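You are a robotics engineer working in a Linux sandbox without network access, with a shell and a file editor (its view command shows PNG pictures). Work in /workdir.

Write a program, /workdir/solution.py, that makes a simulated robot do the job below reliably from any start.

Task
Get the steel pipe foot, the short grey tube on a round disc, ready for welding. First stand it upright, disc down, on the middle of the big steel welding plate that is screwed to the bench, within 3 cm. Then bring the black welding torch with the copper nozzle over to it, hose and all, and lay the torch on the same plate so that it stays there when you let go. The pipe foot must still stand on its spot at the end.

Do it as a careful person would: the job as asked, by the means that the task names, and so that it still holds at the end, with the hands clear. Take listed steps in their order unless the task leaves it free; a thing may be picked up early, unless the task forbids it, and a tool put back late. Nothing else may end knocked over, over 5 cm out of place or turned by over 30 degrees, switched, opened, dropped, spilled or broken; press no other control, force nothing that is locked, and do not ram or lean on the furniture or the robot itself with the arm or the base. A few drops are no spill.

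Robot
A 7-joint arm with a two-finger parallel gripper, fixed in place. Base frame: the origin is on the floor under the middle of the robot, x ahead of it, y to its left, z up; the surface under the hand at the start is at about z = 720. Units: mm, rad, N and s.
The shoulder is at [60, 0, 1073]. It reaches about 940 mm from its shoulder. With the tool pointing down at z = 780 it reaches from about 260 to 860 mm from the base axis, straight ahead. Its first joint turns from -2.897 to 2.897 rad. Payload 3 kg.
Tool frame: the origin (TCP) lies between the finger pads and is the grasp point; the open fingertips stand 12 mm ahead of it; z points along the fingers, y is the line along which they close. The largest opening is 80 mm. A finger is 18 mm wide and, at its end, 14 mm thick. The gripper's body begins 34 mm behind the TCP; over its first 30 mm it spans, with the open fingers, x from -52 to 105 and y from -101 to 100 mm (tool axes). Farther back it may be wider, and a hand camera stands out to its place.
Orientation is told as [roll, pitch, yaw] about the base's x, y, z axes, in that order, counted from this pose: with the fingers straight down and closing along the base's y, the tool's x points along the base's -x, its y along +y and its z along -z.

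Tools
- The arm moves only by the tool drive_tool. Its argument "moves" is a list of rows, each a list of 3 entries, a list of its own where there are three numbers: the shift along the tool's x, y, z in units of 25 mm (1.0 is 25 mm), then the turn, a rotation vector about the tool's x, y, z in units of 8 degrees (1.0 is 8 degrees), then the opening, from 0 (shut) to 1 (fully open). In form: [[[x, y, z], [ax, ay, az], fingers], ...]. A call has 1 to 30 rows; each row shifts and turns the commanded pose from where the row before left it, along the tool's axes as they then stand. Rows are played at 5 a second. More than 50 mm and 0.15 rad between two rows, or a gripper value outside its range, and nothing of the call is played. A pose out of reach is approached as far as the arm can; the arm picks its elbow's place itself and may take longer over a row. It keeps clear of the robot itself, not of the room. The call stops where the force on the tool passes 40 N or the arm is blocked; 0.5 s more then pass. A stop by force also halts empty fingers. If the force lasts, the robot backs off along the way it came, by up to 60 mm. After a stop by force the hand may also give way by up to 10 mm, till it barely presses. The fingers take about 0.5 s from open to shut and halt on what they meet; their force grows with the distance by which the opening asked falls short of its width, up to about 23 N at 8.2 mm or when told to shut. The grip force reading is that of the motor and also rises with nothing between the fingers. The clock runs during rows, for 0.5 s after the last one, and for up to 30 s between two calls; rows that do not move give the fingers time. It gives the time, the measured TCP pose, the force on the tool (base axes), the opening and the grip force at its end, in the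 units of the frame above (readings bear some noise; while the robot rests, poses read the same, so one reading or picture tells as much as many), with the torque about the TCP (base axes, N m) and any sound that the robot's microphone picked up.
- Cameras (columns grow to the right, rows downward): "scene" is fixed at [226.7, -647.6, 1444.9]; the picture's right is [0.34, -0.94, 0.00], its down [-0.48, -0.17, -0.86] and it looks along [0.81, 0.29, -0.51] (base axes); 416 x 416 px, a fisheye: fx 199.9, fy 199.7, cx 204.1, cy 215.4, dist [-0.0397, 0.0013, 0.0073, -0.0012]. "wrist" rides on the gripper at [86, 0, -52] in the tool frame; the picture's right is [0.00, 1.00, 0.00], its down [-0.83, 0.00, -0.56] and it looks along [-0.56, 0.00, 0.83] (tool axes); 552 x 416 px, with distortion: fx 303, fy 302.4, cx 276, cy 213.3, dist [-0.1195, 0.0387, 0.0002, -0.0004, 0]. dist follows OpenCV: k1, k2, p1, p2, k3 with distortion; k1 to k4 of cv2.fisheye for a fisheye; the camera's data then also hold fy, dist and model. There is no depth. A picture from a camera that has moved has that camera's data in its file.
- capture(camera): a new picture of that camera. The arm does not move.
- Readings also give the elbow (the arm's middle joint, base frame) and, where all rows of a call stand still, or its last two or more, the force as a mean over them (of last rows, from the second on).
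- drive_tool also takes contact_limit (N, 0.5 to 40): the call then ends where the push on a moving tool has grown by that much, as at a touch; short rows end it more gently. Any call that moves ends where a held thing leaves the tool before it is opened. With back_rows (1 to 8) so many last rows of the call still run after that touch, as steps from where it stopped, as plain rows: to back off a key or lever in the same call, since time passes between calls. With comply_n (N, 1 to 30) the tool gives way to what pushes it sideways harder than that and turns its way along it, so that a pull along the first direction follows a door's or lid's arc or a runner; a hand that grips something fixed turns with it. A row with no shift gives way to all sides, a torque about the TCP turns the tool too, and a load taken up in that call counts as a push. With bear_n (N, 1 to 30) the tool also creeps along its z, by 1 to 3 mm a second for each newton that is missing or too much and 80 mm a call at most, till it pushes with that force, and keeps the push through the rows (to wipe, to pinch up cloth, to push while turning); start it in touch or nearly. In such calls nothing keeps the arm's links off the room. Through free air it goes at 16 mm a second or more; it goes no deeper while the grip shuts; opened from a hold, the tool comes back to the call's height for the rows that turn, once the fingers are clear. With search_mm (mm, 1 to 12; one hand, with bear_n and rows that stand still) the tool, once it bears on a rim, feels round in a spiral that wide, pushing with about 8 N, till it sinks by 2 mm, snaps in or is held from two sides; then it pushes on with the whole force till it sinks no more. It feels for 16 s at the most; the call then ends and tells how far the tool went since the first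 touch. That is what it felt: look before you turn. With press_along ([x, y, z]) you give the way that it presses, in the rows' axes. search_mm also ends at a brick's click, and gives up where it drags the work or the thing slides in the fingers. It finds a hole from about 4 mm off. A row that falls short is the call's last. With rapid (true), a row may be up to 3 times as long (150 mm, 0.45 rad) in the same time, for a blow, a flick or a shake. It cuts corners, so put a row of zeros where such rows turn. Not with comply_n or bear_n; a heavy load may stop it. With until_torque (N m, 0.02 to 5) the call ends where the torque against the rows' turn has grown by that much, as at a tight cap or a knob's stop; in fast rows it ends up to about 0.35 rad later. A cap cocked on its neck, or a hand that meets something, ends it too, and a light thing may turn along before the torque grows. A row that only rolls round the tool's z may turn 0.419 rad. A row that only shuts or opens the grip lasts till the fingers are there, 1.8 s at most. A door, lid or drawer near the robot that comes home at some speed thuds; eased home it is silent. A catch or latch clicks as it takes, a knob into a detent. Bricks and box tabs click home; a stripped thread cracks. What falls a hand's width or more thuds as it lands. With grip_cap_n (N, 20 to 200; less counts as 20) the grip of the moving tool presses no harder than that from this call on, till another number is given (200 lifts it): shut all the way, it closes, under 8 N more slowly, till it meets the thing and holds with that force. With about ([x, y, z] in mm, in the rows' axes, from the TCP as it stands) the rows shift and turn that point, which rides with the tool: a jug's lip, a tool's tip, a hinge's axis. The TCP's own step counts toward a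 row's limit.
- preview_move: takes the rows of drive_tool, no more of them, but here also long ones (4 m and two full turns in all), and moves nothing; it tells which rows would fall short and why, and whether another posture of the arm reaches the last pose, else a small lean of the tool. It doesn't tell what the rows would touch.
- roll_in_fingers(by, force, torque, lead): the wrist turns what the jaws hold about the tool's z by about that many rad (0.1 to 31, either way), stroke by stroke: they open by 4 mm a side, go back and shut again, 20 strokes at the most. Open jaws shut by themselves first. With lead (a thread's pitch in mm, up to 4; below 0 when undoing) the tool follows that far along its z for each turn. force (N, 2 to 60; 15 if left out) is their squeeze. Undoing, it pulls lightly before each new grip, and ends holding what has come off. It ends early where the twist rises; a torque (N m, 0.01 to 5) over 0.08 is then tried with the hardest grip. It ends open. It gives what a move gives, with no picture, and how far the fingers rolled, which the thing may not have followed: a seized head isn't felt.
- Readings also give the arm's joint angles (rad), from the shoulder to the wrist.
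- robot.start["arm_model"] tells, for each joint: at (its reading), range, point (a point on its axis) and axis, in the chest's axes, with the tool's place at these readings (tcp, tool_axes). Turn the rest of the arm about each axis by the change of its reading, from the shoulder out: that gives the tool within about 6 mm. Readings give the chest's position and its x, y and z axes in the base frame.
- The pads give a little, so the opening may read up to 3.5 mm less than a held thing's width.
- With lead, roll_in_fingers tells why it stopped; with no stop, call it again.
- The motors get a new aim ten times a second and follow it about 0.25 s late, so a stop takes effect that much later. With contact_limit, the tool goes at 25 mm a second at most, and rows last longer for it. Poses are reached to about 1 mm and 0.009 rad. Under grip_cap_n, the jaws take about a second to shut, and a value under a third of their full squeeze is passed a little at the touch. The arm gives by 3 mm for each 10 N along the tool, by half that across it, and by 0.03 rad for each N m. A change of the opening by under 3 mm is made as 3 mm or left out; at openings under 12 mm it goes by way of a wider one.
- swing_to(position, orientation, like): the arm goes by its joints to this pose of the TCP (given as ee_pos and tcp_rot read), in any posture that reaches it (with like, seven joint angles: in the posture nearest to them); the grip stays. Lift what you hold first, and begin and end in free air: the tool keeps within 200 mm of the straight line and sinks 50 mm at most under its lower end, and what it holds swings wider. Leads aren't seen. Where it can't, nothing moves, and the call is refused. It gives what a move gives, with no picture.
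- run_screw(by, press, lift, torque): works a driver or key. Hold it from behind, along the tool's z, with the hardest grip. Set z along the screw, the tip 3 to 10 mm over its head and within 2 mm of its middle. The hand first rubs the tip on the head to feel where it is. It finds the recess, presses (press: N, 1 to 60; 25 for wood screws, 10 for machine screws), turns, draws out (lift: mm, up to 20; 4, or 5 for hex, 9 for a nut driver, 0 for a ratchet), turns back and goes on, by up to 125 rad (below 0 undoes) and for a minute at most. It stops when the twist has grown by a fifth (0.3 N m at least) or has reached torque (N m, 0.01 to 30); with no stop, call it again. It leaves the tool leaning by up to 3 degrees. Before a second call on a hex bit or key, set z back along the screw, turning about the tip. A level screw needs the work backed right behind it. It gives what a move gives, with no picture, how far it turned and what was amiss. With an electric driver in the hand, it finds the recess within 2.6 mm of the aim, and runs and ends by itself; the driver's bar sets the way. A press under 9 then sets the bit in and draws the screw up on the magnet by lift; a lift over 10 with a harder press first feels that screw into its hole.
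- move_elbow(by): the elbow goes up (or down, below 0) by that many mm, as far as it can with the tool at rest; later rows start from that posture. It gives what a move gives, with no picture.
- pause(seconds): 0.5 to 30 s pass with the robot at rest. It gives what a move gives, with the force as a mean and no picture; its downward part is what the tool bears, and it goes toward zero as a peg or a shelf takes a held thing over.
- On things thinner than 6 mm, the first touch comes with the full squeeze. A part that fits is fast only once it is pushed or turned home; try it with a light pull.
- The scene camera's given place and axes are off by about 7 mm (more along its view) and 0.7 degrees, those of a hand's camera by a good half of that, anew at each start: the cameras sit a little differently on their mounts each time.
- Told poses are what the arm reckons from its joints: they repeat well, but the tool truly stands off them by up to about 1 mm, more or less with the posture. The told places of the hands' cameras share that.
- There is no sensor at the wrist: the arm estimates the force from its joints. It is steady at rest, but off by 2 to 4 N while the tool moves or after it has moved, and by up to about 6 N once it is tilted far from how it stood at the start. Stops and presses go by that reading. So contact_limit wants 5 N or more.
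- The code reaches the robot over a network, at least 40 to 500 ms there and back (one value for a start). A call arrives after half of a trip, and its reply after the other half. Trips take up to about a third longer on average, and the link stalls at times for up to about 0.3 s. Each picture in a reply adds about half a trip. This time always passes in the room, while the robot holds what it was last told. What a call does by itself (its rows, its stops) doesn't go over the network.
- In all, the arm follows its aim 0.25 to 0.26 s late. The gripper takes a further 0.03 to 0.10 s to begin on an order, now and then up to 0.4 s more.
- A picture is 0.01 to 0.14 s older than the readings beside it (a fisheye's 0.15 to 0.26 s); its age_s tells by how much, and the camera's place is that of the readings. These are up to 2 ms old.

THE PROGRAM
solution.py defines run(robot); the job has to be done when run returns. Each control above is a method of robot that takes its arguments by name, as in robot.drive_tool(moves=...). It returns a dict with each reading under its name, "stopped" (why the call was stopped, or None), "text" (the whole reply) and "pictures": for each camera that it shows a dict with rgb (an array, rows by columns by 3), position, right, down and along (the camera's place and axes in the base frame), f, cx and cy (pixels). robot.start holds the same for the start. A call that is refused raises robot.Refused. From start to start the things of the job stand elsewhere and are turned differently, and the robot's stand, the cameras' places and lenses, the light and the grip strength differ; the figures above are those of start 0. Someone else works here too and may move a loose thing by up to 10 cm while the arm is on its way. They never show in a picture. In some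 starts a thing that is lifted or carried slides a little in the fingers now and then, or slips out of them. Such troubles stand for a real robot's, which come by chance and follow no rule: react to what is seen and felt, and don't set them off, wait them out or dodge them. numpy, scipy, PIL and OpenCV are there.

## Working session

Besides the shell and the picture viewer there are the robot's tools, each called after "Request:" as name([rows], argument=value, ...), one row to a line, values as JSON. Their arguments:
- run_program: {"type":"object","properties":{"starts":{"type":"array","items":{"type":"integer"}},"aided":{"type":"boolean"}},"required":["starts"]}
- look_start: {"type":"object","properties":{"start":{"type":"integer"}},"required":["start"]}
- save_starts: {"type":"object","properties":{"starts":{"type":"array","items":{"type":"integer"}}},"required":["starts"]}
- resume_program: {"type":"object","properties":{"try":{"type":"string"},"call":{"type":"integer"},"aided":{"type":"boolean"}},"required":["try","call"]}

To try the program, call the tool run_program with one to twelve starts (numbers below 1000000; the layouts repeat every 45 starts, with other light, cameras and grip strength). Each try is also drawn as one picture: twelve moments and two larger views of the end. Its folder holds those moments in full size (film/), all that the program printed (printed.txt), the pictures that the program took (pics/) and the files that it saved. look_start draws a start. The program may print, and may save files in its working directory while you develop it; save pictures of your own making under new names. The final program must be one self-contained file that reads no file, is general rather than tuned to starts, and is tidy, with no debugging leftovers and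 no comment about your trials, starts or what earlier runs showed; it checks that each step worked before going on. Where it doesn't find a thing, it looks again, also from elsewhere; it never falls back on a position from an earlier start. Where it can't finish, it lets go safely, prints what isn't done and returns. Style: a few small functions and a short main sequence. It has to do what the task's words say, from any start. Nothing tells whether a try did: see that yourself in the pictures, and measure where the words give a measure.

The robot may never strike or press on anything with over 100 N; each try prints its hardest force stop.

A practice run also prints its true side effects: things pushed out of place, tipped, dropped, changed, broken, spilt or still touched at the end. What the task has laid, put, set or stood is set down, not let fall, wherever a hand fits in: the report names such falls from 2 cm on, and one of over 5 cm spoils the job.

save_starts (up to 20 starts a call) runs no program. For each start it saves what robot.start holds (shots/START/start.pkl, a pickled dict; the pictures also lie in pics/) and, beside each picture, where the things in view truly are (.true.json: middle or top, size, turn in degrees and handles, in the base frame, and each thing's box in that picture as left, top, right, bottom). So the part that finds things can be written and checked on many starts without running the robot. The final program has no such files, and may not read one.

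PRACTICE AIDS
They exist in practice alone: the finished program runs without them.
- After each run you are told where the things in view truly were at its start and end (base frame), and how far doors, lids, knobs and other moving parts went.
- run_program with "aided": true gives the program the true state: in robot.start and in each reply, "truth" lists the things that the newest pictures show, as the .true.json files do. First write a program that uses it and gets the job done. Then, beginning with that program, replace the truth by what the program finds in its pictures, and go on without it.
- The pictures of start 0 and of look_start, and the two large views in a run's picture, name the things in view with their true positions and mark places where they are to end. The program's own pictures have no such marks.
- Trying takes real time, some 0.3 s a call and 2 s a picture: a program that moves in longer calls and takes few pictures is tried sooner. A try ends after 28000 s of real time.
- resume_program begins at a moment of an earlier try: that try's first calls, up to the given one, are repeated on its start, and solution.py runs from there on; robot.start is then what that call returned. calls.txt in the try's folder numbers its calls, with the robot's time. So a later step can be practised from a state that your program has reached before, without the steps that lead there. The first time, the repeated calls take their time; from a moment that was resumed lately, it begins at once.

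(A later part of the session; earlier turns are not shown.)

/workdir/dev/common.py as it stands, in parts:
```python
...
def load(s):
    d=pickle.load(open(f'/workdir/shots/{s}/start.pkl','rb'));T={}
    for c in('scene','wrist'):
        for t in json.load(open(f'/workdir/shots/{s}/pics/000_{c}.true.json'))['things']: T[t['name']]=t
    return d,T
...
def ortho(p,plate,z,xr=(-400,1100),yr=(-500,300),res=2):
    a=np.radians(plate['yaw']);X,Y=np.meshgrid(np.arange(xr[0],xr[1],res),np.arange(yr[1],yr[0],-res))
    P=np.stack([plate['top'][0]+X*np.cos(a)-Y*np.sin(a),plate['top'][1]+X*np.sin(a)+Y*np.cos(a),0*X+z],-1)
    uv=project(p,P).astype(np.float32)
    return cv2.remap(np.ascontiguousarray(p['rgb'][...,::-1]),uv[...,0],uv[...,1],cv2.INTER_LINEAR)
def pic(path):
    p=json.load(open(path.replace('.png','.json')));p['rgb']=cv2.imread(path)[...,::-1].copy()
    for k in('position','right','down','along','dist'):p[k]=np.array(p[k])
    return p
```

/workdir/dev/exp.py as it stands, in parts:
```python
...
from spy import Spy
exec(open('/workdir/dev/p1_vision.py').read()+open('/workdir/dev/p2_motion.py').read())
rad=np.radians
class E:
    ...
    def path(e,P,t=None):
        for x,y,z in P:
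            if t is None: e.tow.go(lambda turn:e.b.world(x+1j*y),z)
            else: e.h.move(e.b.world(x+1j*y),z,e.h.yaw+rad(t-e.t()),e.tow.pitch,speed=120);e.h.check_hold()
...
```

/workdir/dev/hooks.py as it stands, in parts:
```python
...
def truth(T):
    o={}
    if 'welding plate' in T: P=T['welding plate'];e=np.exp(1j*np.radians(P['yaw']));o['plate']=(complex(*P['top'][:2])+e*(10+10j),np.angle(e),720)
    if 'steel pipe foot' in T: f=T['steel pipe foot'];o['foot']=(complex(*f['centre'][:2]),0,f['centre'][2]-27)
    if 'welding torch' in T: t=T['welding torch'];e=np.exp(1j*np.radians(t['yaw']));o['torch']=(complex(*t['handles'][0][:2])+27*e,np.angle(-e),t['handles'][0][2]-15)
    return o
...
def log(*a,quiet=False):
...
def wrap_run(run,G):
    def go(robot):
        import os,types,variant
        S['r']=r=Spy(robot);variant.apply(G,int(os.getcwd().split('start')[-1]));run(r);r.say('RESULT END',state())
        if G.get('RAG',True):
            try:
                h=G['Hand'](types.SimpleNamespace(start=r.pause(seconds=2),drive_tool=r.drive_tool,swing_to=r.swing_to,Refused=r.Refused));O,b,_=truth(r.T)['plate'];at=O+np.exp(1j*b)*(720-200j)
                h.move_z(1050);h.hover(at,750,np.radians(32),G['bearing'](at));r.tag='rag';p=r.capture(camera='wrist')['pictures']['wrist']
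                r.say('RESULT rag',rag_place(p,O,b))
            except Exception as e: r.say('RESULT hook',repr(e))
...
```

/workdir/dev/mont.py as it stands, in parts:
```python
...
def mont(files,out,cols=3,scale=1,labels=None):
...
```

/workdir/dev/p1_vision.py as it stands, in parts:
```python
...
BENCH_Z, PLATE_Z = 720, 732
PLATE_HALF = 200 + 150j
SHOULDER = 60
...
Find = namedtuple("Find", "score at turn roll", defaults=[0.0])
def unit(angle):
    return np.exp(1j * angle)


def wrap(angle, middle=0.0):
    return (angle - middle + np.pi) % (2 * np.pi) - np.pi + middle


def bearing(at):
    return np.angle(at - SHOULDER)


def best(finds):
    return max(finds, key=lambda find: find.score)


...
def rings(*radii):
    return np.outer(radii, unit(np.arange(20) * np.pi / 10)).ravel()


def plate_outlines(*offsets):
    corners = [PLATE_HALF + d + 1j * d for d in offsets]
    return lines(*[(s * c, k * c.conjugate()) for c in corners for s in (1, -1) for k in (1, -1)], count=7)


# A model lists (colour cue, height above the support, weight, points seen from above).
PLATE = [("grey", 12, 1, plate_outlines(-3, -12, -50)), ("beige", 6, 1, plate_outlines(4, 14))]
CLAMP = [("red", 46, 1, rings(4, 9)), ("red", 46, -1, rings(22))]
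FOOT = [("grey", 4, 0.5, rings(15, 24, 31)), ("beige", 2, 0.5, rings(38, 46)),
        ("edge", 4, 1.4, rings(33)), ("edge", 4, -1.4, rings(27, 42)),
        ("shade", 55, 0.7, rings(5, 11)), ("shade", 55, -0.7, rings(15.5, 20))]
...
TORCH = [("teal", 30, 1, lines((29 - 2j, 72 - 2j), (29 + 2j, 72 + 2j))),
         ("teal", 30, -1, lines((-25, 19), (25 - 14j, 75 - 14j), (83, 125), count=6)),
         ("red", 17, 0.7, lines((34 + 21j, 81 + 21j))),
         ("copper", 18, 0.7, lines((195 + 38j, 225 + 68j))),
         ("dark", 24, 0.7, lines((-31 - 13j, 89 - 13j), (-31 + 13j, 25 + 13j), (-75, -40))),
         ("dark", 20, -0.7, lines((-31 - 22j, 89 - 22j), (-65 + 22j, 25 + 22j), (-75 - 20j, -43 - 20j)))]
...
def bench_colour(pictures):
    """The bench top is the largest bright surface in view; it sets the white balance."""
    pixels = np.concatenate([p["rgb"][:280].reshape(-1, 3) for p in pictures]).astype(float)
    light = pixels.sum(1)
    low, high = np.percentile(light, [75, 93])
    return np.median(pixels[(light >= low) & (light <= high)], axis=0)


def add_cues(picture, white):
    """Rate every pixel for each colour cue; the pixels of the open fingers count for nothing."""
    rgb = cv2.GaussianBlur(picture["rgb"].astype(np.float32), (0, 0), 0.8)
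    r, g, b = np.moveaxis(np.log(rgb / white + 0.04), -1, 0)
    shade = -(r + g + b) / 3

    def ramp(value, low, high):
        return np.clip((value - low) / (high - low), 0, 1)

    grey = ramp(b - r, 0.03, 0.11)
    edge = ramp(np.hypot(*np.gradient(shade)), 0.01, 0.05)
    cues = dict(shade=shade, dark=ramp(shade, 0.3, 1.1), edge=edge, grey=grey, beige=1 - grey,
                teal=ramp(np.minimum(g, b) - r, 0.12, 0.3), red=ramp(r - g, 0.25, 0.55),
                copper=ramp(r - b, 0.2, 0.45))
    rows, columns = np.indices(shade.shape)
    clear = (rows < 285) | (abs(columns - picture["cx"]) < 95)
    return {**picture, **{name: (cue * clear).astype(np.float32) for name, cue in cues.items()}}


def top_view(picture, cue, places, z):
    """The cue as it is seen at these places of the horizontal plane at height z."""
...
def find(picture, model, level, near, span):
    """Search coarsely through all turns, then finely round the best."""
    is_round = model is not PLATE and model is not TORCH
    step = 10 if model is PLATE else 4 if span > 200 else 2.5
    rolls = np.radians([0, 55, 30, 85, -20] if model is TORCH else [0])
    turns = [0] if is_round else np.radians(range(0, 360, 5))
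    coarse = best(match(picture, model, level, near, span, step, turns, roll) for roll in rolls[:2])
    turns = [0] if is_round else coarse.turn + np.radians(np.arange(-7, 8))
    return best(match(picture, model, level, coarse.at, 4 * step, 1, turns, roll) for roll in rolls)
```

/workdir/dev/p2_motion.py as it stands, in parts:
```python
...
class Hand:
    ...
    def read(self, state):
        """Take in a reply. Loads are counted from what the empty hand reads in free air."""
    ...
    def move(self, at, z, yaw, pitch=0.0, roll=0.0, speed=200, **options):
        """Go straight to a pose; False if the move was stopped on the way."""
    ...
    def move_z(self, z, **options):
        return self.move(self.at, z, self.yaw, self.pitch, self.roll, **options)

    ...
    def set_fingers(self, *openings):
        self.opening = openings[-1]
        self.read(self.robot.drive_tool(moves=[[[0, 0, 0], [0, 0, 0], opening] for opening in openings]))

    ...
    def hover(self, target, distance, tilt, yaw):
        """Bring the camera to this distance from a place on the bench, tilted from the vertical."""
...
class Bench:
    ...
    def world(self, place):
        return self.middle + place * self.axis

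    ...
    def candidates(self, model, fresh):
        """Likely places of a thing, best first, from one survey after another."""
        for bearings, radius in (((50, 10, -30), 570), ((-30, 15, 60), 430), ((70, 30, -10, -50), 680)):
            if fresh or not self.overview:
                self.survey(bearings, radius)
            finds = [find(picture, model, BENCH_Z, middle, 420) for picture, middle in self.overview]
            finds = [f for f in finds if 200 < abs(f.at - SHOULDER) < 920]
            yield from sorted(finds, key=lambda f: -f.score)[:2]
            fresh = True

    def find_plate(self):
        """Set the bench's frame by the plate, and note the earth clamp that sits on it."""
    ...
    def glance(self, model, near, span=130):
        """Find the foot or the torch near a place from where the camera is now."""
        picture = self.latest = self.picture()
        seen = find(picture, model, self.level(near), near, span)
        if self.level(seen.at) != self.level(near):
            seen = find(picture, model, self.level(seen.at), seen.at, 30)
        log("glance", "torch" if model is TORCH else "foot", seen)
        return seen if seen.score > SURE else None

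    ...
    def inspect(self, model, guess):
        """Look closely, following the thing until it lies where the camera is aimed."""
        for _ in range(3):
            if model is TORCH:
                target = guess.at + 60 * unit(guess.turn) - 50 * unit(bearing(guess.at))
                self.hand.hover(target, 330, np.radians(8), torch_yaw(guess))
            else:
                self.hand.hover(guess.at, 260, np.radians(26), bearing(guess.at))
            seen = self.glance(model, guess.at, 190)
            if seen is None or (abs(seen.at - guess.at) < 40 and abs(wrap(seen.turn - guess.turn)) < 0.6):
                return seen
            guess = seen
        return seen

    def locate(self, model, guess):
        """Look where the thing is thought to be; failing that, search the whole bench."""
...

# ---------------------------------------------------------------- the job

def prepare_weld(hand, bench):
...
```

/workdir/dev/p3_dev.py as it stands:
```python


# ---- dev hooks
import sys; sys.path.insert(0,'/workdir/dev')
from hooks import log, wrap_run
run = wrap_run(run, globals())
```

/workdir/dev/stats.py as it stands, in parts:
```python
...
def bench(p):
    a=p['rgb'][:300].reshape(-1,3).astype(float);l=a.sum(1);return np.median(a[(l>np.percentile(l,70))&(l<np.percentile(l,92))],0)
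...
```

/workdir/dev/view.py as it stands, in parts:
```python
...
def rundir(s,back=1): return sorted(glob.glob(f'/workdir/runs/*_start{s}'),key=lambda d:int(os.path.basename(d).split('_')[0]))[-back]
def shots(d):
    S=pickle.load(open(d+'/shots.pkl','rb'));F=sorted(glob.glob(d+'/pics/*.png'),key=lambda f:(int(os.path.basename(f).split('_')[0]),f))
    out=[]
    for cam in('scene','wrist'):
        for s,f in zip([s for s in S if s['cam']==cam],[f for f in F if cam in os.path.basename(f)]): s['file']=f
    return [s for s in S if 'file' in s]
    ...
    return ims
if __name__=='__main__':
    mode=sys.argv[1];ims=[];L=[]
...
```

View /workdir/dev/t.png

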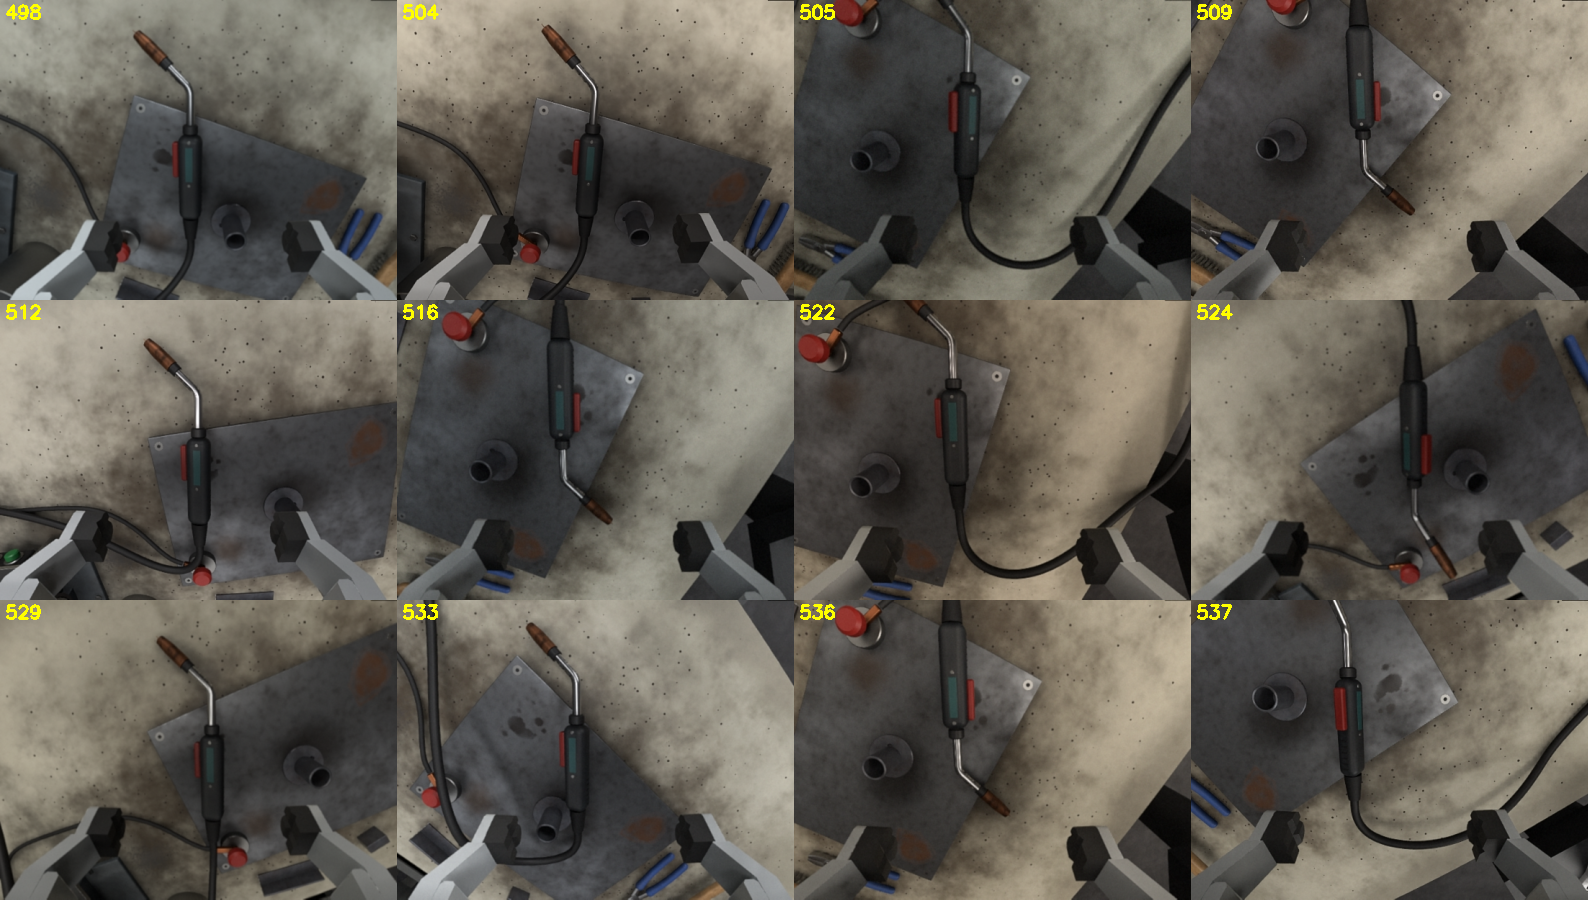

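```bash
cd /workdir/dev; ls /workdir/runs/056_start533 /workdir/runs/056_start533/film; python3 - <<'E'
import glob,json,os,numpy as np
from PIL import Image
print(Image.open(sorted(glob.glob('/workdir/runs/056_start533/film/*'))[-1]).size)
for d in sorted(glob.glob('/workdir/runs/05[56]_start*')):
    J=sorted(glob.glob(d+'/pics/*_wrist.json'));o=[]
    for f in J:
        p=json.load(open(f))
        if p['position'][2]<920: o.append(f"{os.path.basename(f)[:3]}:{np.degrees(np.arccos(-p['along'][2])):.0f}")
    print(d[-3:],*o)
E
```

```text
/workdir/runs/056_start533:
calls.txt
film
film.png
pics
printed.txt
solution.py

/workdir/runs/056_start533/film:
00_0s.png
01_14s.png
02_26s.png
03_42s.png
04_53s.png
05_73s.png
06_92s.png
07_105s.png
08_121s.png
09_137s.png
10_159s.png
11_173s.png
(640, 400)
450 017:52 038:29 051:40 064:40
454 018:52 042:42
458 017:52 028:52 049:39
462 017:52 041:42
466 017:52 034:52 055:41 068:41
470 019:52 036:52 057:42
474 018:52 029:52 050:42
478 017:52 038:35
482 017:52 038:39
486 017:52 038:31
490 017:52 034:52 045:52 058:52 079:42
494 017:52 027:52 048:42
498 019:52 040:32
504 017:52 038:31
505 017:52 038:36
509 017:52 029:52 050:42
512 017:52 032:52 053:35 106:42 149:42 212:42
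516 017:52 030:52 043:52 111:42
522 018:52 039:41 056:41
524 018:52 039:37
529 017:52 038:40
533 017:52 038:36 068:34
536 018:52 029:52 051:43 124:29
537 017:52 027:52 048:43 100:35
```

```bash
cd /workdir/dev; python3 - <<'E'
import glob
from PIL import Image
F=sorted(glob.glob('/workdir/runs/056_start533/film/*'))
W=Image.new('RGB',(1280,400))
for i,f in enumerate((F[0],F[-1])): W.paste(Image.open(f),(640*i,0))
W.save('t.png')
E
```

```text
(no output)
```

View /workdir/dev/t.png

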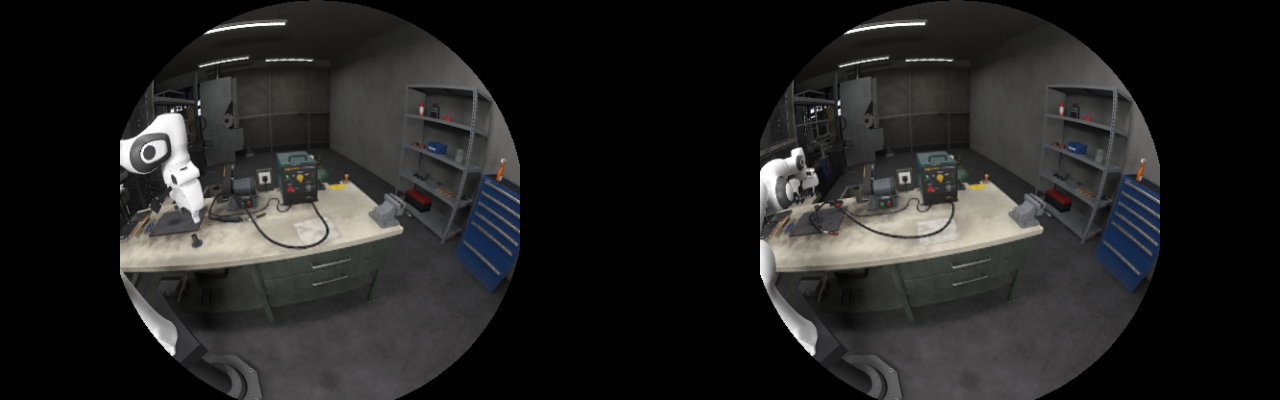

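```bash
cd /workdir/dev; cat > ragfilm.py <<'E'
import glob,sys
from view import *
PL={450:(502,630,-45),454:(537,665,-45),458:(467,594,-45),462:(502,559,-45),466:(537,665,-45),470:(467,665,-45),474:(537,594,-45),478:(467,665,-45),482:(750,90,-90),486:(502,629,-45),490:(502,559,-45),494:(573,629,-45),498:(502,629,-45),504:(467,665,-45),505:(502,630,-45),509:(502,630,-45),512:(467,594,-45),516:(466,594,-45),522:(502,630,-45),524:(502,630,-45),529:(466,665,-45),533:(502,700,-45),536:(537,665,-45),537:(650,340,-90)}
ims=[];L=[]
for s,(x,y,yaw) in PL.items():
    d=rundir(s);p=pic(d+'/pics/000_scene.png');F=sorted(glob.glob(d+'/film/*'));pair=[]
    for f in (F[0],F[-1]):
        p['rgb']=cv2.resize(cv2.imread(f)[:,120:520,::-1],(416,416),interpolation=cv2.INTER_CUBIC)
        o=ortho(p,dict(top=(x,y),yaw=yaw),722,(620,1100),(-470,-70),2.4).astype(float)
        w=np.median(o.reshape(-1,3),0);o=o/w;g=o.mean(-1,keepdims=True);o=np.clip((g+(o-g)*5)*150,0,255).astype(np.uint8).copy()
        for k in range(0,200,21): cv2.line(o,(k,0),(k,6),(0,0,255),1)
        cv2.drawMarker(o,(int((872-620)/2.4),int((292-70)/2.4)),(0,0,255),cv2.MARKER_CROSS,42,1)
        pair.append(o)
    ims.append(np.hstack(pair));L.append(str(s))
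mont(ims,'t.png',4,1,L)
E
python3 ragfilm.py
```

```text
/workdir/dev/ragfilm.py:10: RuntimeWarning: invalid value encountered in divide
  w=np.median(o.reshape(-1,3),0);o=o/w;g=o.mean(-1,keepdims=True);o=np.clip((g+(o-g)*5)*150,0,255).astype(np.uint8).copy()
/workdir/dev/ragfilm.py:10: RuntimeWarning: invalid value encountered in cast
  w=np.median(o.reshape(-1,3),0);o=o/w;g=o.mean(-1,keepdims=True);o=np.clip((g+(o-g)*5)*150,0,255).astype(np.uint8).copy()
/workdir/dev/ragfilm.py:10: RuntimeWarning: divide by zero encountered in divide
  w=np.median(o.reshape(-1,3),0);o=o/w;g=o.mean(-1,keepdims=True);o=np.clip((g+(o-g)*5)*150,0,255).astype(np.uint8).copy()
/workdir/dev/ragfilm.py:10: RuntimeWarning: invalid value encountered in subtract
  w=np.median(o.reshape(-1,3),0);o=o/w;g=o.mean(-1,keepdims=True);o=np.clip((g+(o-g)*5)*150,0,255).astype(np.uint8).copy()
```

View /workdir/dev/t.png

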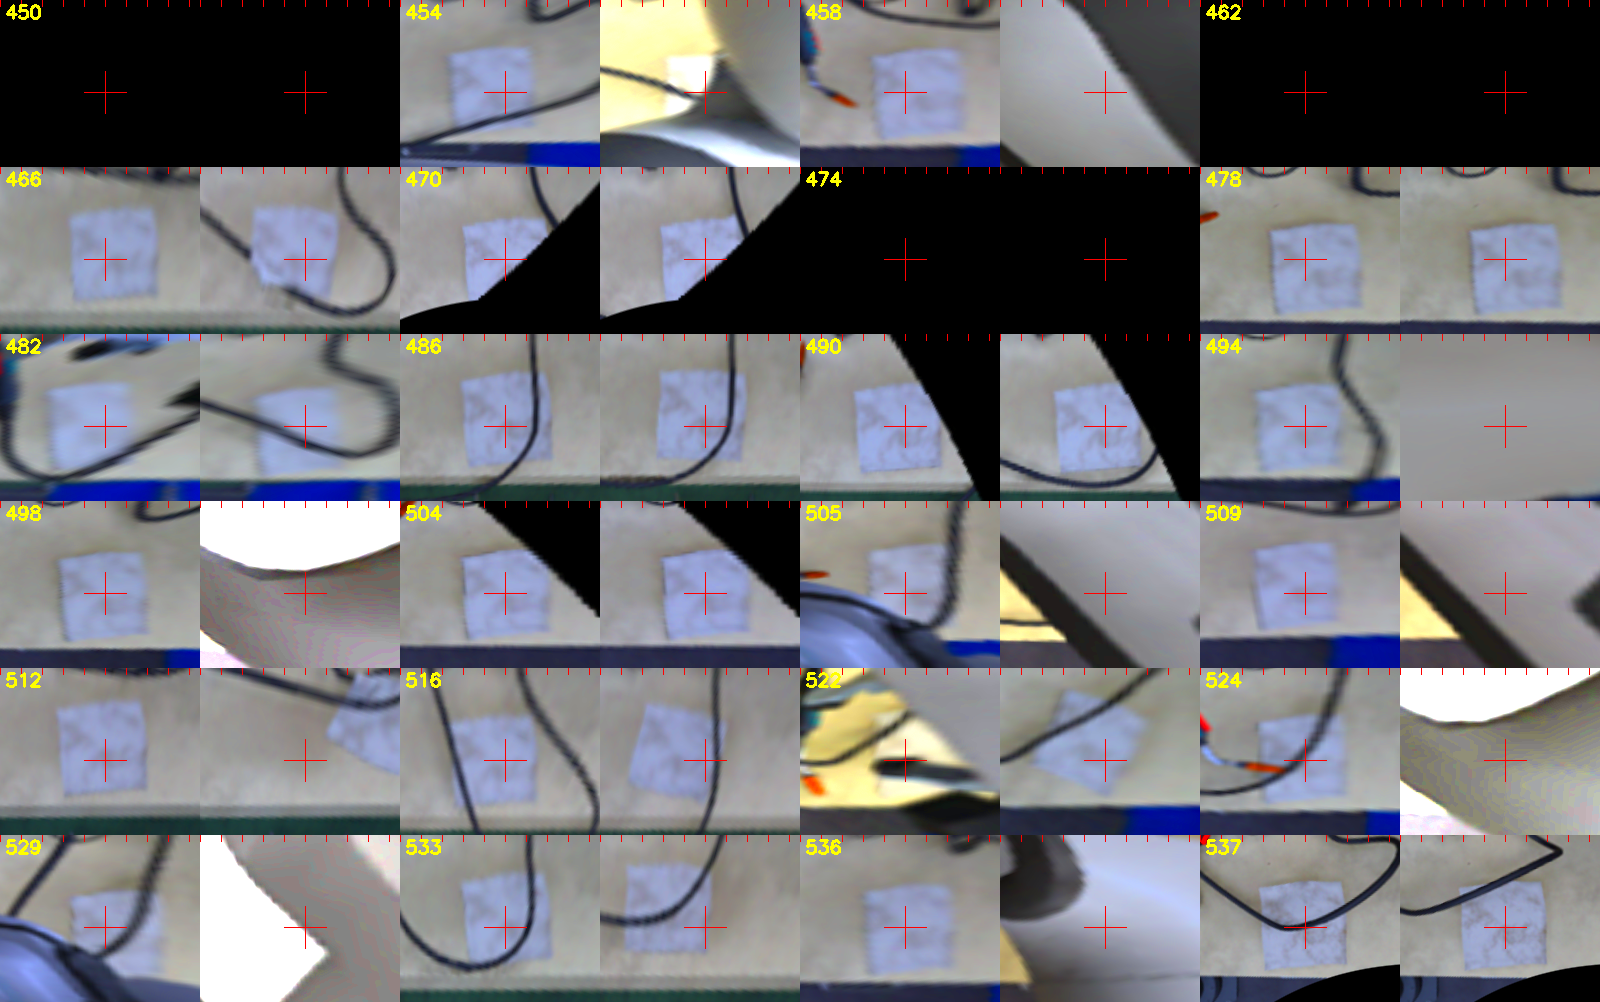

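```bash
cd /workdir/runs; for d in 04[4-7]_start* 054_start*; do s=${d#*start}; echo "$((s%45)) $(grep 'RESULT rag' $d/log.txt | sed 's/RESULT rag //;s/ [0-9]*x[0-9]*//') $(grep 'RESULT easy' $d/log.txt | awk '{printf substr($3,1,1)}')$(grep -q 'laid pulled' $d/log.txt && echo p)"; done | sort -n | tr '\n' ';'; echo; grep -il "rag\|cloth" /workdir/shots/*/pics/*.true.json | wc -l; cat /workdir/shots/*/pics/*.true.json | grep -o '"name": "[^"]*"' | sort | uniq -c | sort -rn | awk '{$2="";printf "%s;", $0}'
```

```text
0 (-20,3) a0 T;0 (-57,30) a-22 T;1 (-10,-8) a5 F;2 (19,-15) a3 T;3 (-3,-0) a4 T;3 (5,11) a4 T;4 (28,-19) a0 T;5 (-10,5) a7 F;6 (1,-6) a4 F;7 (-35,3) a4 F;8 (-34,18) a-5 FTF;8 (-40,3) a8 FF;9 (12,-2) a4 T;10 (-26,6) a1 T;10 (-42,7) a-2 T;11 (2,-2) a3 T;12 (8,-1) a3 F;13 (-31,20) a-12 T;13 (-7,8) a2 T;13 (2,2) a5 ;14 (-8,5) a4 F;15 (-31,8) a0 T;16 (22,13) a0 F;16 (28,15) a0 F;17 (161,115) a0 TFF;17 (3,7) a3 TT;18 (-30,3) a7 F;19 (-44,-2) a0 F;20 (-4,7) a6 T;21 (-12,4) a0 Tp;21 (-52,14) a-14 Fp;22 (-7,3) a2 F;23 (-12,-2) a8 F;24 (3,3) a3 T;25 (-53,3) a1 FF;26 (-45,10) a0 F;27 (-2,-0) a4 T;28 (1,2) a6 T;28 (4,-5) a5 T;29 (-29,22) a-11 T;29 (-37,29) a-13 T;30 (98,24) a41 F;31 (-33,6) a11 F;32 (-1,-76) a8 TF;33 (-29,3) a1 F;34 (-22,16) a-4 F;34 (-35,17) a-4 T;35 (23,-14) a1 T;36 (-28,20) a-8 T;37 (46,52) a27 F;38 (-113,36) a-9 T;38 (-77,54) a-25 Tp;39 (3,-9) a27 FF;40 (-4,1) a3 T;41 (-0,-0) a4 FT;41 (-1,2) a4 FF;42 (-9,7) a5 TF;42 (8,5) a5 T;43 (-44,12) a0 F;44 (-1,2) a6 T;
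0
142  "welding torch";142  "steel pipe foot";138  "welding plate";56  "torch trigger";18  "torch hose";14  "earth magnet";12  "drive wheel";8  "pliers";8  "bench grinder stop button";8  "bench grinder start button";4  "earth lead";
```

```bash
cd /workdir/dev; cp p1_vision.py p1_055.py; cp p2_motion.py p2_055.py; python3 - <<'E'
s=open('p1_vision.py').read()
s=s.replace('''def plate_outlines(*offsets):
    corners = [PLATE_HALF + d + 1j * d for d in offsets]''','''def boxes(half, *offsets):
    corners = [half + d + 1j * d for d in offsets]''')
s=s.replace('''PLATE = [("grey", 12, 1, plate_outlines(-3, -12, -50)), ("beige", 6, 1, plate_outlines(4, 14))]
''','''PLATE = [("grey", 12, 1, boxes(PLATE_HALF, -3, -12, -50)), ("beige", 6, 1, boxes(PLATE_HALF, 4, 14))]
RAG = [("pale", 2, 2.5, boxes(100 + 100j, -10, -25, -60)), ("pale", 2, -2.5, boxes(100 + 100j, 10, 25))]
''')
s=s.replace("copper=ramp(r - b, 0.2, 0.45))","copper=ramp(r - b, 0.2, 0.45), pale=grey * ramp(-shade, -0.6, -0.3))")
s=s.replace('''    is_round = model is not PLATE and model is not TORCH
    step = 10 if model is PLATE else''','''    is_round = model is FOOT or model is CLAMP
    step = 10 if model is PLATE or model is RAG else''')
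open('p1_vision.py','w').write(s)
E
cat > ragfind.py <<'E'
import sys,time
from view import *
import p1_vision as V, hooks
from multiprocessing import Pool
def one(d):
    S=[s for s in shots(d) if s['cam']=='wrist'];P=[pic(s['file']) for s in S[1:4]];white=V.bench_colour(P)
    O,b,_=hooks.truth(S[-1]['truth'])['plate'];L=lambda p:(p-O)/np.exp(1j*b)-(862-302j)
    F=[V.find(V.add_cues(p,white),V.RAG,720,60+570*V.unit(np.radians(a)),420) for p,a in zip(P,(50,10,-30))]
    ok=[f for f in F if abs(L(f.at))<60];bad=[f for f in F if abs(L(f.at))>=60];f=V.best(ok) if ok else None
    e=V.find(V.add_cues(pic(S[-1]['file']),white),V.RAG,720,O+np.exp(1j*b)*(862-302j),250)
    return f"{int(d.split('start')[1])%45}:"+(f"{f.score:.1f}{hooks.fmt(L(f.at))}" if f else 'MISS')+f"/{max([x.score for x in bad]+[0]):.1f}>{e.score:.1f}"
if __name__=='__main__':
    D=sorted(glob.glob('/workdir/runs/04[5-7]_start*')+glob.glob('/workdir/runs/054_start*'))
    print(*Pool(2).map(one,D))
E
time python3 ragfind.py
```

```text
2:1.0(-10,-5)/0.4>0.9 4:0.6(-6,-9)/0.7>0.7 8:0.8(-3,0)/0.3>0.6 13:0.6(-1,-1)/0.8>0.6 15:MISS/1.6>0.7 16:0.6(-12,-9)/0.4>0.6 17:0.8(6,1)/0.8>0.4 18:0.8(-3,5)/0.4>0.9 19:0.7(-3,-2)/0.3>0.8 20:0.8(-6,3)/0.3>0.7 21:0.6(10,-4)/0.5>0.5 22:0.8(-4,-1)/0.6>0.9 23:0.6(-8,-5)/0.7>0.7 24:0.5(-3,-9)/1.0>0.6 25:0.8(-12,5)/0.8>0.9 26:0.6(-3,8)/0.5>0.8 27:0.6(-1,-5)/0.6>0.7 28:0.8(-2,-0)/0.2>0.7 29:0.7(4,6)/0.5>0.8 30:0.6(-3,-8)/0.8>0.6 31:0.5(0,-1)/0.5>0.7 32:0.6(-43,-0)/1.6>0.6 33:0.8(4,-1)/0.5>0.9 34:1.0(5,-7)/0.5>1.0 0:0.8(-5,-9)/0.3>0.9 13:0.6(-1,-1)/0.8>0.6 35:0.7(-4,-13)/0.3>0.6 36:0.8(-7,-4)/0.7>0.8 37:0.9(-3,8)/0.5>0.6 38:0.9(-6,-10)/0.5>0.8 39:0.7(-10,-2)/0.9>0.8 40:0.8(-3,-8)/0.7>0.7 41:0.7(-2,-5)/0.5>0.8 42:0.7(5,1)/0.3>0.7 43:0.7(1,4)/0.6>1.1 44:0.5(-2,-3)/1.1>0.8 10:0.7(12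,-10)/0.5>0.7 16:0.7(-1,-8)/0.7>0.7 17:1.0(-1,0)/0.8>1.0 21:0.8(-7,-8)/0.4>0.8 28:0.9(8,-10)/0.5>0.9 29:0.6(13,0)/0.6>0.7 3:0.6(1,2)/0.7>0.6 34:0.8(-5,3)/0.6>0.7 38:0.7(7,-2)/0.5>0.7 41:0.7(-0,-2)/0.3>0.8 42:0.8(-12,6)/0.3>0.8 8:0.8(10,-1)/0.5>0.8
real	0m9.074s
user	0m15.121s
sys	0m1.568s
```

```bash
cd /workdir/dev; cat > ragcol.py <<'E'
from view import *
import p1_vision as V, hooks
D=sorted(glob.glob('/workdir/runs/04[5-7]_start*'))[::3];ims=[]
for d in D:
    S=[s for s in shots(d) if s['cam']=='wrist'];P=[pic(s['file']) for s in S[1:4]];white=V.bench_colour(P)
    O,b,_=hooks.truth(S[-1]['truth'])['plate'];p=P[2]
    rgb=cv2.GaussianBlur(p['rgb'].astype(np.float32),(0,0),.8);lg=np.log(rgb/white+.04).astype(np.float32)
    def med(pts): 
        pl=(O+np.exp(1j*b)*(862-302j+pts))[None]
        return np.array([np.median(V.top_view({**p,'c':lg[...,k].copy()},'c',pl,722)) for k in range(3)])
    i,o=med(V.boxes(100+100j,-25,-50,-70)),med(V.boxes(100+100j,20,30))
    print(d[-3:],'in b-r %.3f b-g %.3f sh %.2f'%(i[2]-i[0],i[2]-i[1],-i.mean()),'| out %.3f %.3f %.2f'%(o[2]-o[0],o[2]-o[1],-o.mean()))
    ims.append(np.vstack([p['rgb'][:300,:,::-1],np.repeat(np.clip((lg[:300,:,2]-lg[:300,:,1])*1500+60,0,255).astype(np.uint8)[...,None],3,-1)]))
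mont(ims[:4],'t.png',4,.7)
E
python3 ragcol.py
```

```text
182 in b-r 0.064 b-g 0.050 sh -0.16 | out -0.006 -0.009 0.00
193 in b-r 0.051 b-g 0.042 sh -0.05 | out -0.016 -0.011 0.13
197 in b-r 0.061 b-g 0.048 sh -0.14 | out -0.018 -0.015 0.03
200 in b-r 0.052 b-g 0.042 sh -0.12 | out -0.017 -0.012 0.06
203 in b-r 0.059 b-g 0.044 sh -0.12 | out -0.011 -0.012 -0.00
206 in b-r 0.055 b-g 0.048 sh -0.10 | out -0.025 -0.017 0.04
209 in b-r 0.059 b-g 0.040 sh -0.14 | out -0.016 -0.018 0.00
212 in b-r 0.060 b-g 0.052 sh -0.27 | out -0.024 -0.018 -0.07
180 in b-r 0.062 b-g 0.045 sh -0.15 | out -0.013 -0.010 0.03
216 in b-r 0.063 b-g 0.051 sh -0.11 | out -0.014 -0.011 0.01
219 in b-r 0.055 b-g 0.046 sh -0.13 | out -0.011 -0.008 -0.03
222 in b-r 0.053 b-g 0.042 sh -0.09 | out -0.018 -0.015 0.09
```

View /workdir/dev/t.png

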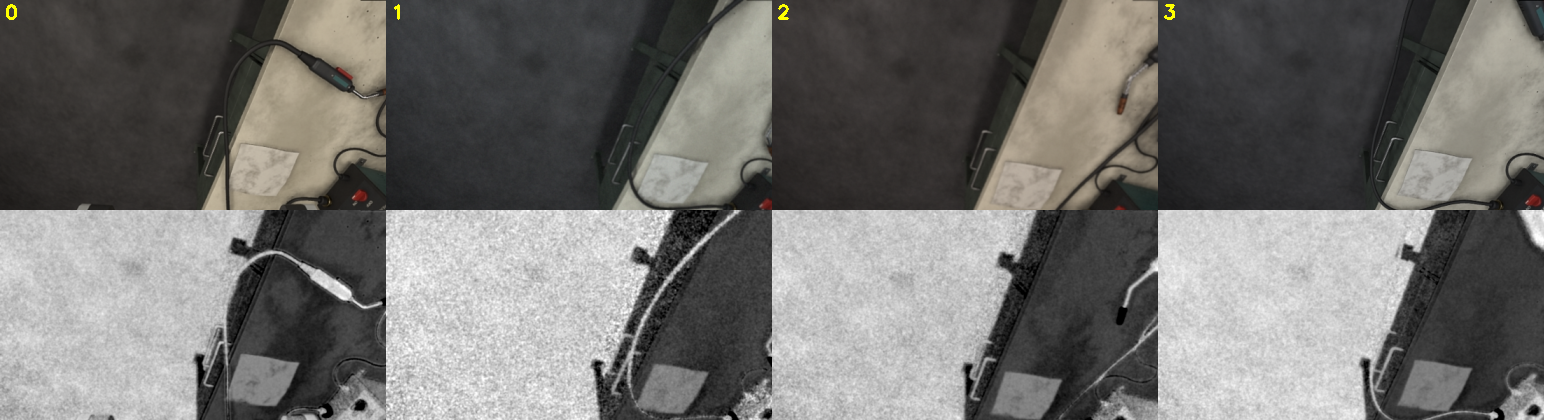

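```bash
cd /workdir/dev; python3 - <<'E'
s=open('p1_vision.py').read()
s=s.replace("pale=grey * ramp(-shade, -0.6, -0.3))","pale=ramp(b - g, 0, 0.035) * ramp(-shade, -0.3, -0.1))")
open('p1_vision.py','w').write(s)
E
python3 ragfind.py
```

```text
2:2.4(-7,-1)/0.2>2.2 4:1.8(-8,-4)/0.2>2.2 8:2.4(-3,1)/0.2>2.1 13:2.3(-3,-2)/0.2>2.4 15:MISS/0.9>2.3 16:2.1(-12,-10)/0.2>2.1 17:2.4(7,2)/0.3>1.4 18:2.1(-3,-4)/0.3>2.2 19:2.0(-0,-3)/0.3>2.4 20:2.5(-5,6)/0.1>2.4 21:2.2(11,-1)/0.1>1.9 22:2.3(-6,-6)/0.1>2.4 23:2.0(-6,-7)/0.1>2.2 24:2.1(-1,-2)/0.3>2.5 25:2.4(-9,5)/0.2>2.4 26:2.0(-3,5)/0.2>2.4 27:2.2(-1,-5)/0.1>2.4 28:2.4(1,3)/0.2>2.4 29:2.1(4,4)/0.1>2.3 30:1.9(-1,-10)/0.3>2.1 31:1.6(1,-3)/0.3>2.3 32:1.4(-37,-4)/1.2>1.4 33:2.0(8,1)/0.3>2.4 34:2.1(9,-5)/0.4>2.1 0:2.2(-6,-7)/0.4>2.3 13:2.3(-3,-2)/0.2>2.1 35:2.5(-1,-12)/0.2>2.2 36:2.0(0,-7)/0.2>2.2 37:2.4(1,10)/0.2>1.8 38:2.2(-7,-3)/0.3>2.1 39:2.1(-8,-1)/0.4>2.3 40:2.3(-6,-7)/0.3>2.4 41:2.0(-4,-1)/0.3>2.4 42:2.3(10,2)/0.2>2.3 43:1.4(-1,3)/0.3>2.3 44:1.7(-0,-6)/0.2>2.4 10:2.0(9,-5)/0.3>1.9 16:2.0(1,-10)/0.3>2.1 17:2.4(0,0)/0.2>2.4 21:2.0(14,4)/0.3>2.2 28:2.4(-0,-3)/0.3>2.4 29:2.1(14,0)/0.2>2.3 3:2.2(4,6)/0.2>2.4 34:2.2(-3,1)/0.3>2.2 38:2.0(3,-1)/0.2>2.3 41:2.0(-3,3)/0.2>2.5 42:2.1(-11,-1)/0.5>2.3 8:2.4(16,-1)/0.1>2.4
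```

```bash
cd /workdir/dev; python3 - <<'E'
s=open('p1_vision.py').read()
s=s.replace("turns = [0] if is_round else np.radians(range(0, 360, 5))","turns = [0] if is_round else np.radians(range(0, 90 if model is RAG else 360, 5))")
open('p1_vision.py','w').write(s)
s=open('p2_motion.py').read()
s=s.replace("200 < abs(f.at - SHOULDER) < 920","200 < abs(f.at - SHOULDER) < (1000 if model is RAG else 920)")
s=s.replace('''            else:
                self.hand.hover(guess.at, 260, np.radians(26), bearing(guess.at))
''','''            else:
                self.hand.hover(guess.at, 260 if model is FOOT else 560, np.radians(26), bearing(guess.at))
''')
s=s.replace('''log("glance", "torch" if model is TORCH else "foot", seen)''','''log("glance", "torch" if model is TORCH else "foot" if model is FOOT else "rag", seen)''')
s=s.replace('''# ---------------------------------------------------------------- the job
''','''# ---------------------------------------------------------------- the rag

def slide(hand, start, end):
    """Press the shut fingertips lightly on the bench and wipe from start to end."""
    lean = -np.radians(np.interp(max(abs(start - SHOULDER), abs(end - SHOULDER)), [720, 860], [0, 30]))
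    tip = 12 * np.sin(-lean) * unit(bearing(start))
    hand.set_fingers(0.0)
    hand.move(start - tip, 900, bearing(start), lean)
    if hand.move_z(BENCH_Z + 45, contact_limit=12):
        hand.move_z(BENCH_Z, speed=14, contact_limit=5)
        log("touch", hand.z, hand.burden)
        if hand.z < BENCH_Z + 22:
            hand.move(end - tip, hand.z, hand.yaw, lean, speed=50, bear_n=7)
    hand.move_z(880)
    hand.set_fingers(1.0)


def tidy_rag(hand, bench, home):
    """Slide the rag back, if the hose has dragged it along: by a spot that leads, is in reach and free of hose."""
    rag = home
    for _ in range(6):
        rag = bench.locate(RAG, rag)
        if not rag:
            return False
        turn = wrap(4 * (home.turn - rag.turn)) / 4
        log("ragat", (rag.at - home.at) / bench.axis, np.degrees(turn), rag.score)
        if abs(rag.at - home.at) < 35 and abs(turn) < 0.4:
            return True
        spots = boxes(100 + 100j, -25, -50) * unit(rag.turn)
        starts, ends = rag.at + spots, home.at + spots * unit(turn)
        hose = top_view(bench.latest, "dark", starts[:, None] + rings(0, 15, 30), BENCH_Z + 8).max(1)
        reach = np.maximum(abs(starts - SHOULDER), abs(ends - SHOULDER))
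        lead = (spots * unit(-np.angle(ends - starts))).real
        choice = np.argmax(lead + abs(ends - starts) - 300 * hose - 5 * np.maximum(reach - 840, 0))
        log("slide", spots[choice] / bench.axis, (ends - starts)[choice] / bench.axis, reach[choice], hose[choice])
        slide(hand, starts[choice], ends[choice])
    return False


# ---------------------------------------------------------------- the job
''')
open('p2_motion.py','w').write(s)
E
cat > ragtest.py <<'E'


def prepare_weld(hand, bench):
    bench.find_plate()
    home = Find(2, bench.world(862 - 302j), np.angle(bench.axis) + np.radians(4))
    return tidy_rag(hand, bench, home), log("margin", 0, bench.locate(TORCH, None))
E
cat p1_vision.py p2_motion.py ragtest.py p3_dev.py > ../solution.py; for s in 512 516 522 533; do tail -1 /workdir/runs/056_start$s/calls.txt; done
```

```text
249 359.4 s drive_tool
151 265.4 s drive_tool
87 170.7 s drive_tool
92 173.4 s drive_tool
```

Request:
resume_program(try="056_start533", call=93, aided=true)

```text
refused: call: 1 to 92 in that try
```

```bash
cd /workdir/dev; d=$(ls -d /workdir/runs/*_start533 | tail -1); grep -v "glance\|clamp" $d/log.txt | sed -n '8,45p' | sed 's/ q .*el/ el/;s/| T.*//;s/drive_tool//' | cut -c1-150
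```

```text
grep: /workdir/runs/056_start533/log.txt: No such file or directory
```

Request:
resume_program(try="056_start533", call=92, aided=true)

```text
start 533: the program ran to its end; ended at 328 s after 83 calls; force stops 0; side effects: none; picture: runs/057_start533/film.png
truly, at the start (base frame, mm): steel pipe foot middle [482.0, 346.0, 747.0], turned -36.0 degrees; welding plate top [502.0, 700.0, 732.0], turned -45.0 degrees; welding torch middle [786.0, 317.0, 734.0], turned 119.0 degrees
truly, at the end (base frame, mm): steel pipe foot middle [510.0, 702.0, 759.0], turned -19.0 degrees; welding torch middle [501.0, 545.0, 742.0], turned 86.0 degrees
truly, parts that move: drive wheel turns from 0 (shut) to 360 (open) degrees: 0 at the start, 0 to 0 on the way, 0 at the end; welder power switch turns from 0 (shut) to 90 (open) degrees: 90 at the start, 90 to 90 on the way, 90 at the end; trigger mode switch turns from 0 (shut) to 90 (open) degrees: 0 at the start, 0 to 0 on the way, 0 at the end; spool lid turns from 0 (shut) to 100 (open) degrees: -0 at the start, -0 to -0 on the way, -0 at the end; upper bench drawer slides from 0 (shut) to 360 (open) mm: 0 at the start, 0 to 0 on the way, 0 at the end; lower bench drawer slides from 0 (shut) to 360 (open) mm: 0 at the start, 0 to 0 on the way, 0 at the end; torch trigger slides from 0 (shut) to 5 (open) mm: -0 at the start, -0 to -0 on the way, -0 at the end; current dial turns from -60 (shut) to 60 (open) degrees: 0 at the start, 0 to 0 on the way, 0 at the end
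(False, None)
```

```bash
cd /workdir/dev; cat > rl <<'E'
#!/bin/bash
d=$(ls -d /workdir/runs/*_start$1 | sort -V | tail -1); sed -n '/RESULT ragat/,$p' $d/log.txt | grep -v "glance\|clamp" | head -${2:-30} | sed 's/ M \[[^]]*\]//;s/ q [-0-9.,]*//;s/| T.*//;s/drive_tool//;s/, /,/g' | cut -c1-150
E
chmod +x rl; ./rl 533
```

```text
RESULT ragat (-88,16) 2.0 2.1
RESULT slide (3,-75) (91,-16) 825 0.00
196s   [710,-34,1172] [0,0,-3] F [-1.5,-1.7,0.7] g 0.0  el 1351   
198s   [807,-100,900] [0,-22,-8] F [0.0,-2.9,0.5] g 0.0  el 1268   
204s   [808,-101,765] [0,-23,-8] F [-0.2,-0.2,2.3] g 0.0  el 1189   
208s   [808,-101,738] [0,-22,-8] F [-1.1,1.2,2.1] g 0.0  el 1169 stopped in row 14: the force on the tool changed by as much as was ask  
RESULT touch 738 -1.5
210s   [860,-178,738] [0,-22,-8] F [0.0,-0.8,2.3] g 0.0  el 1103   
212s   [859,-176,879] [0,-22,-8] F [-0.1,-1.1,-0.8] g 0.0  el 1200   
213s   [860,-177,879] [0,-22,-8] F [-0.2,-1.2,0.3] g 80.0  el 1199   
215s   [860,-177,980] [0,-22,-8] F [-0.8,-0.2,-1.0] g 80.0  el 1241   
216s  swing_to [704,-38,1171] [0,0,-3] F [0.4,-0.6,1.5] g 80.0  el 1355   
218s   [710,-73,1171] [0,0,-6] F [0.1,1.0,1.3] g 80.0  el 1349   
RESULT ragat (-52,-13) -30.0 2.2
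RESULT slide (63,-48) (19,-11) 847 0.00
219s   [710,-74,1172] [0,0,-6] F [-0.1,0.3,0.9] g 0.0  el 1349   
221s   [872,-171,900] [0,-27,-12] F [-1.8,-0.9,0.0] g 0.0  el 1204   
228s   [873,-171,764] [0,-27,-12] F [0.7,-1.0,2.0] g 0.0  el 1115   
230s   [874,-171,739] [0,-27,-12] F [-0.2,-1.8,1.0] g 0.0  el 1091 stopped in row 12: the force on the tool changed by as much as was ask  
RESULT touch 739 -0.40
232s   [879,-193,738] [0,-27,-12] F [0.5,-0.4,4.4] g 0.0  el 1075   
233s   [879,-193,878] [0,-27,-12] F [0.8,-1.6,0.3] g 0.0  el 1179   
234s   [879,-193,878] [0,-27,-12] F [0.8,-1.5,0.3] g 80.0  el 1179   
236s   [879,-192,979] [0,-27,-12] F [0.8,-2.0,-1.8] g 80.0  el 1225   
238s  swing_to [710,-76,1171] [0,0,-7] F [-1.4,-1.5,0.6] g 80.0  el 1349   
RESULT ragat (-42,-23) -34.0 2.2
RESULT slide (66,-44) (7,-7) 847 0.00
239s   [710,-77,1171] [0,0,-7] F [-1.8,-0.6,-0.2] g 0.0  el 1348   
242s   [881,-181,901] [0,-27,-12] F [-0.5,-2.0,0.3] g 0.0  el 1193   
248s   [881,-182,765] [0,-27,-12] F [0.5,-2.3,0.6] g 0.0  el 1102   
```

```bash
cd /workdir/dev; grep "ragat\|RESULT slide\|margin\|END" /workdir/runs/057_start533/log.txt | sed 's/RESULT //' | tr '\n' ';'; cat > ragshow.py <<'E'
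from view import *
import hooks
ims=[];L=[]
for s in sys.argv[1:]:
    S=[x for x in shots(rundir(s)) if x['cam']=='wrist'];P=dict([x for x in S if 'welding plate' in x['truth']][-1]['truth']['welding plate']);a=np.radians(P['yaw'])
    R=[x for x in S if x['tag']!='rag' and 1215<x['meta']['position'][2]<1231]
    for x in R[:8]:
        o=ortho(pic(x['file']),P,722,(560,1160),(-490,0),2.4);cv2.rectangle(o,(int(212/2.4),int(192/2.4)),(int(412/2.4),int(392/2.4)),(0,0,255),1);ims.append(o);L.append(s)
mont(ims,'t.png',6,1,L)
E
python3 ragshow.py 533
```

```text
ragat (-88,16) 2.0 2.1;slide (3,-75) (91,-16) 825 0.00;ragat (-52,-13) -30.0 2.2;slide (63,-48) (19,-11) 847 0.00;ragat (-42,-23) -34.0 2.2;slide (66,-44) (7,-7) 847 0.00;ragat (-40,-22) -35.0 2.3;slide (67,-43) (4,-9) 848 0.00;ragat (-40,-23) -33.0 2.2;slide (65,-45) (5,-5) 847 0.00;ragat (-37,-25) -34.0 2.3;slide (66,-44) (2,-5) 848 0.00;margin 0 s2.41 [grip (28,-81) z737 t131 tilt21 centre (99,-120) foot (-6,-3) tilt0];END [grip (28,-81) z737 t131 tilt21 centre (99,-120) foot (-6,-3) tilt0];
```

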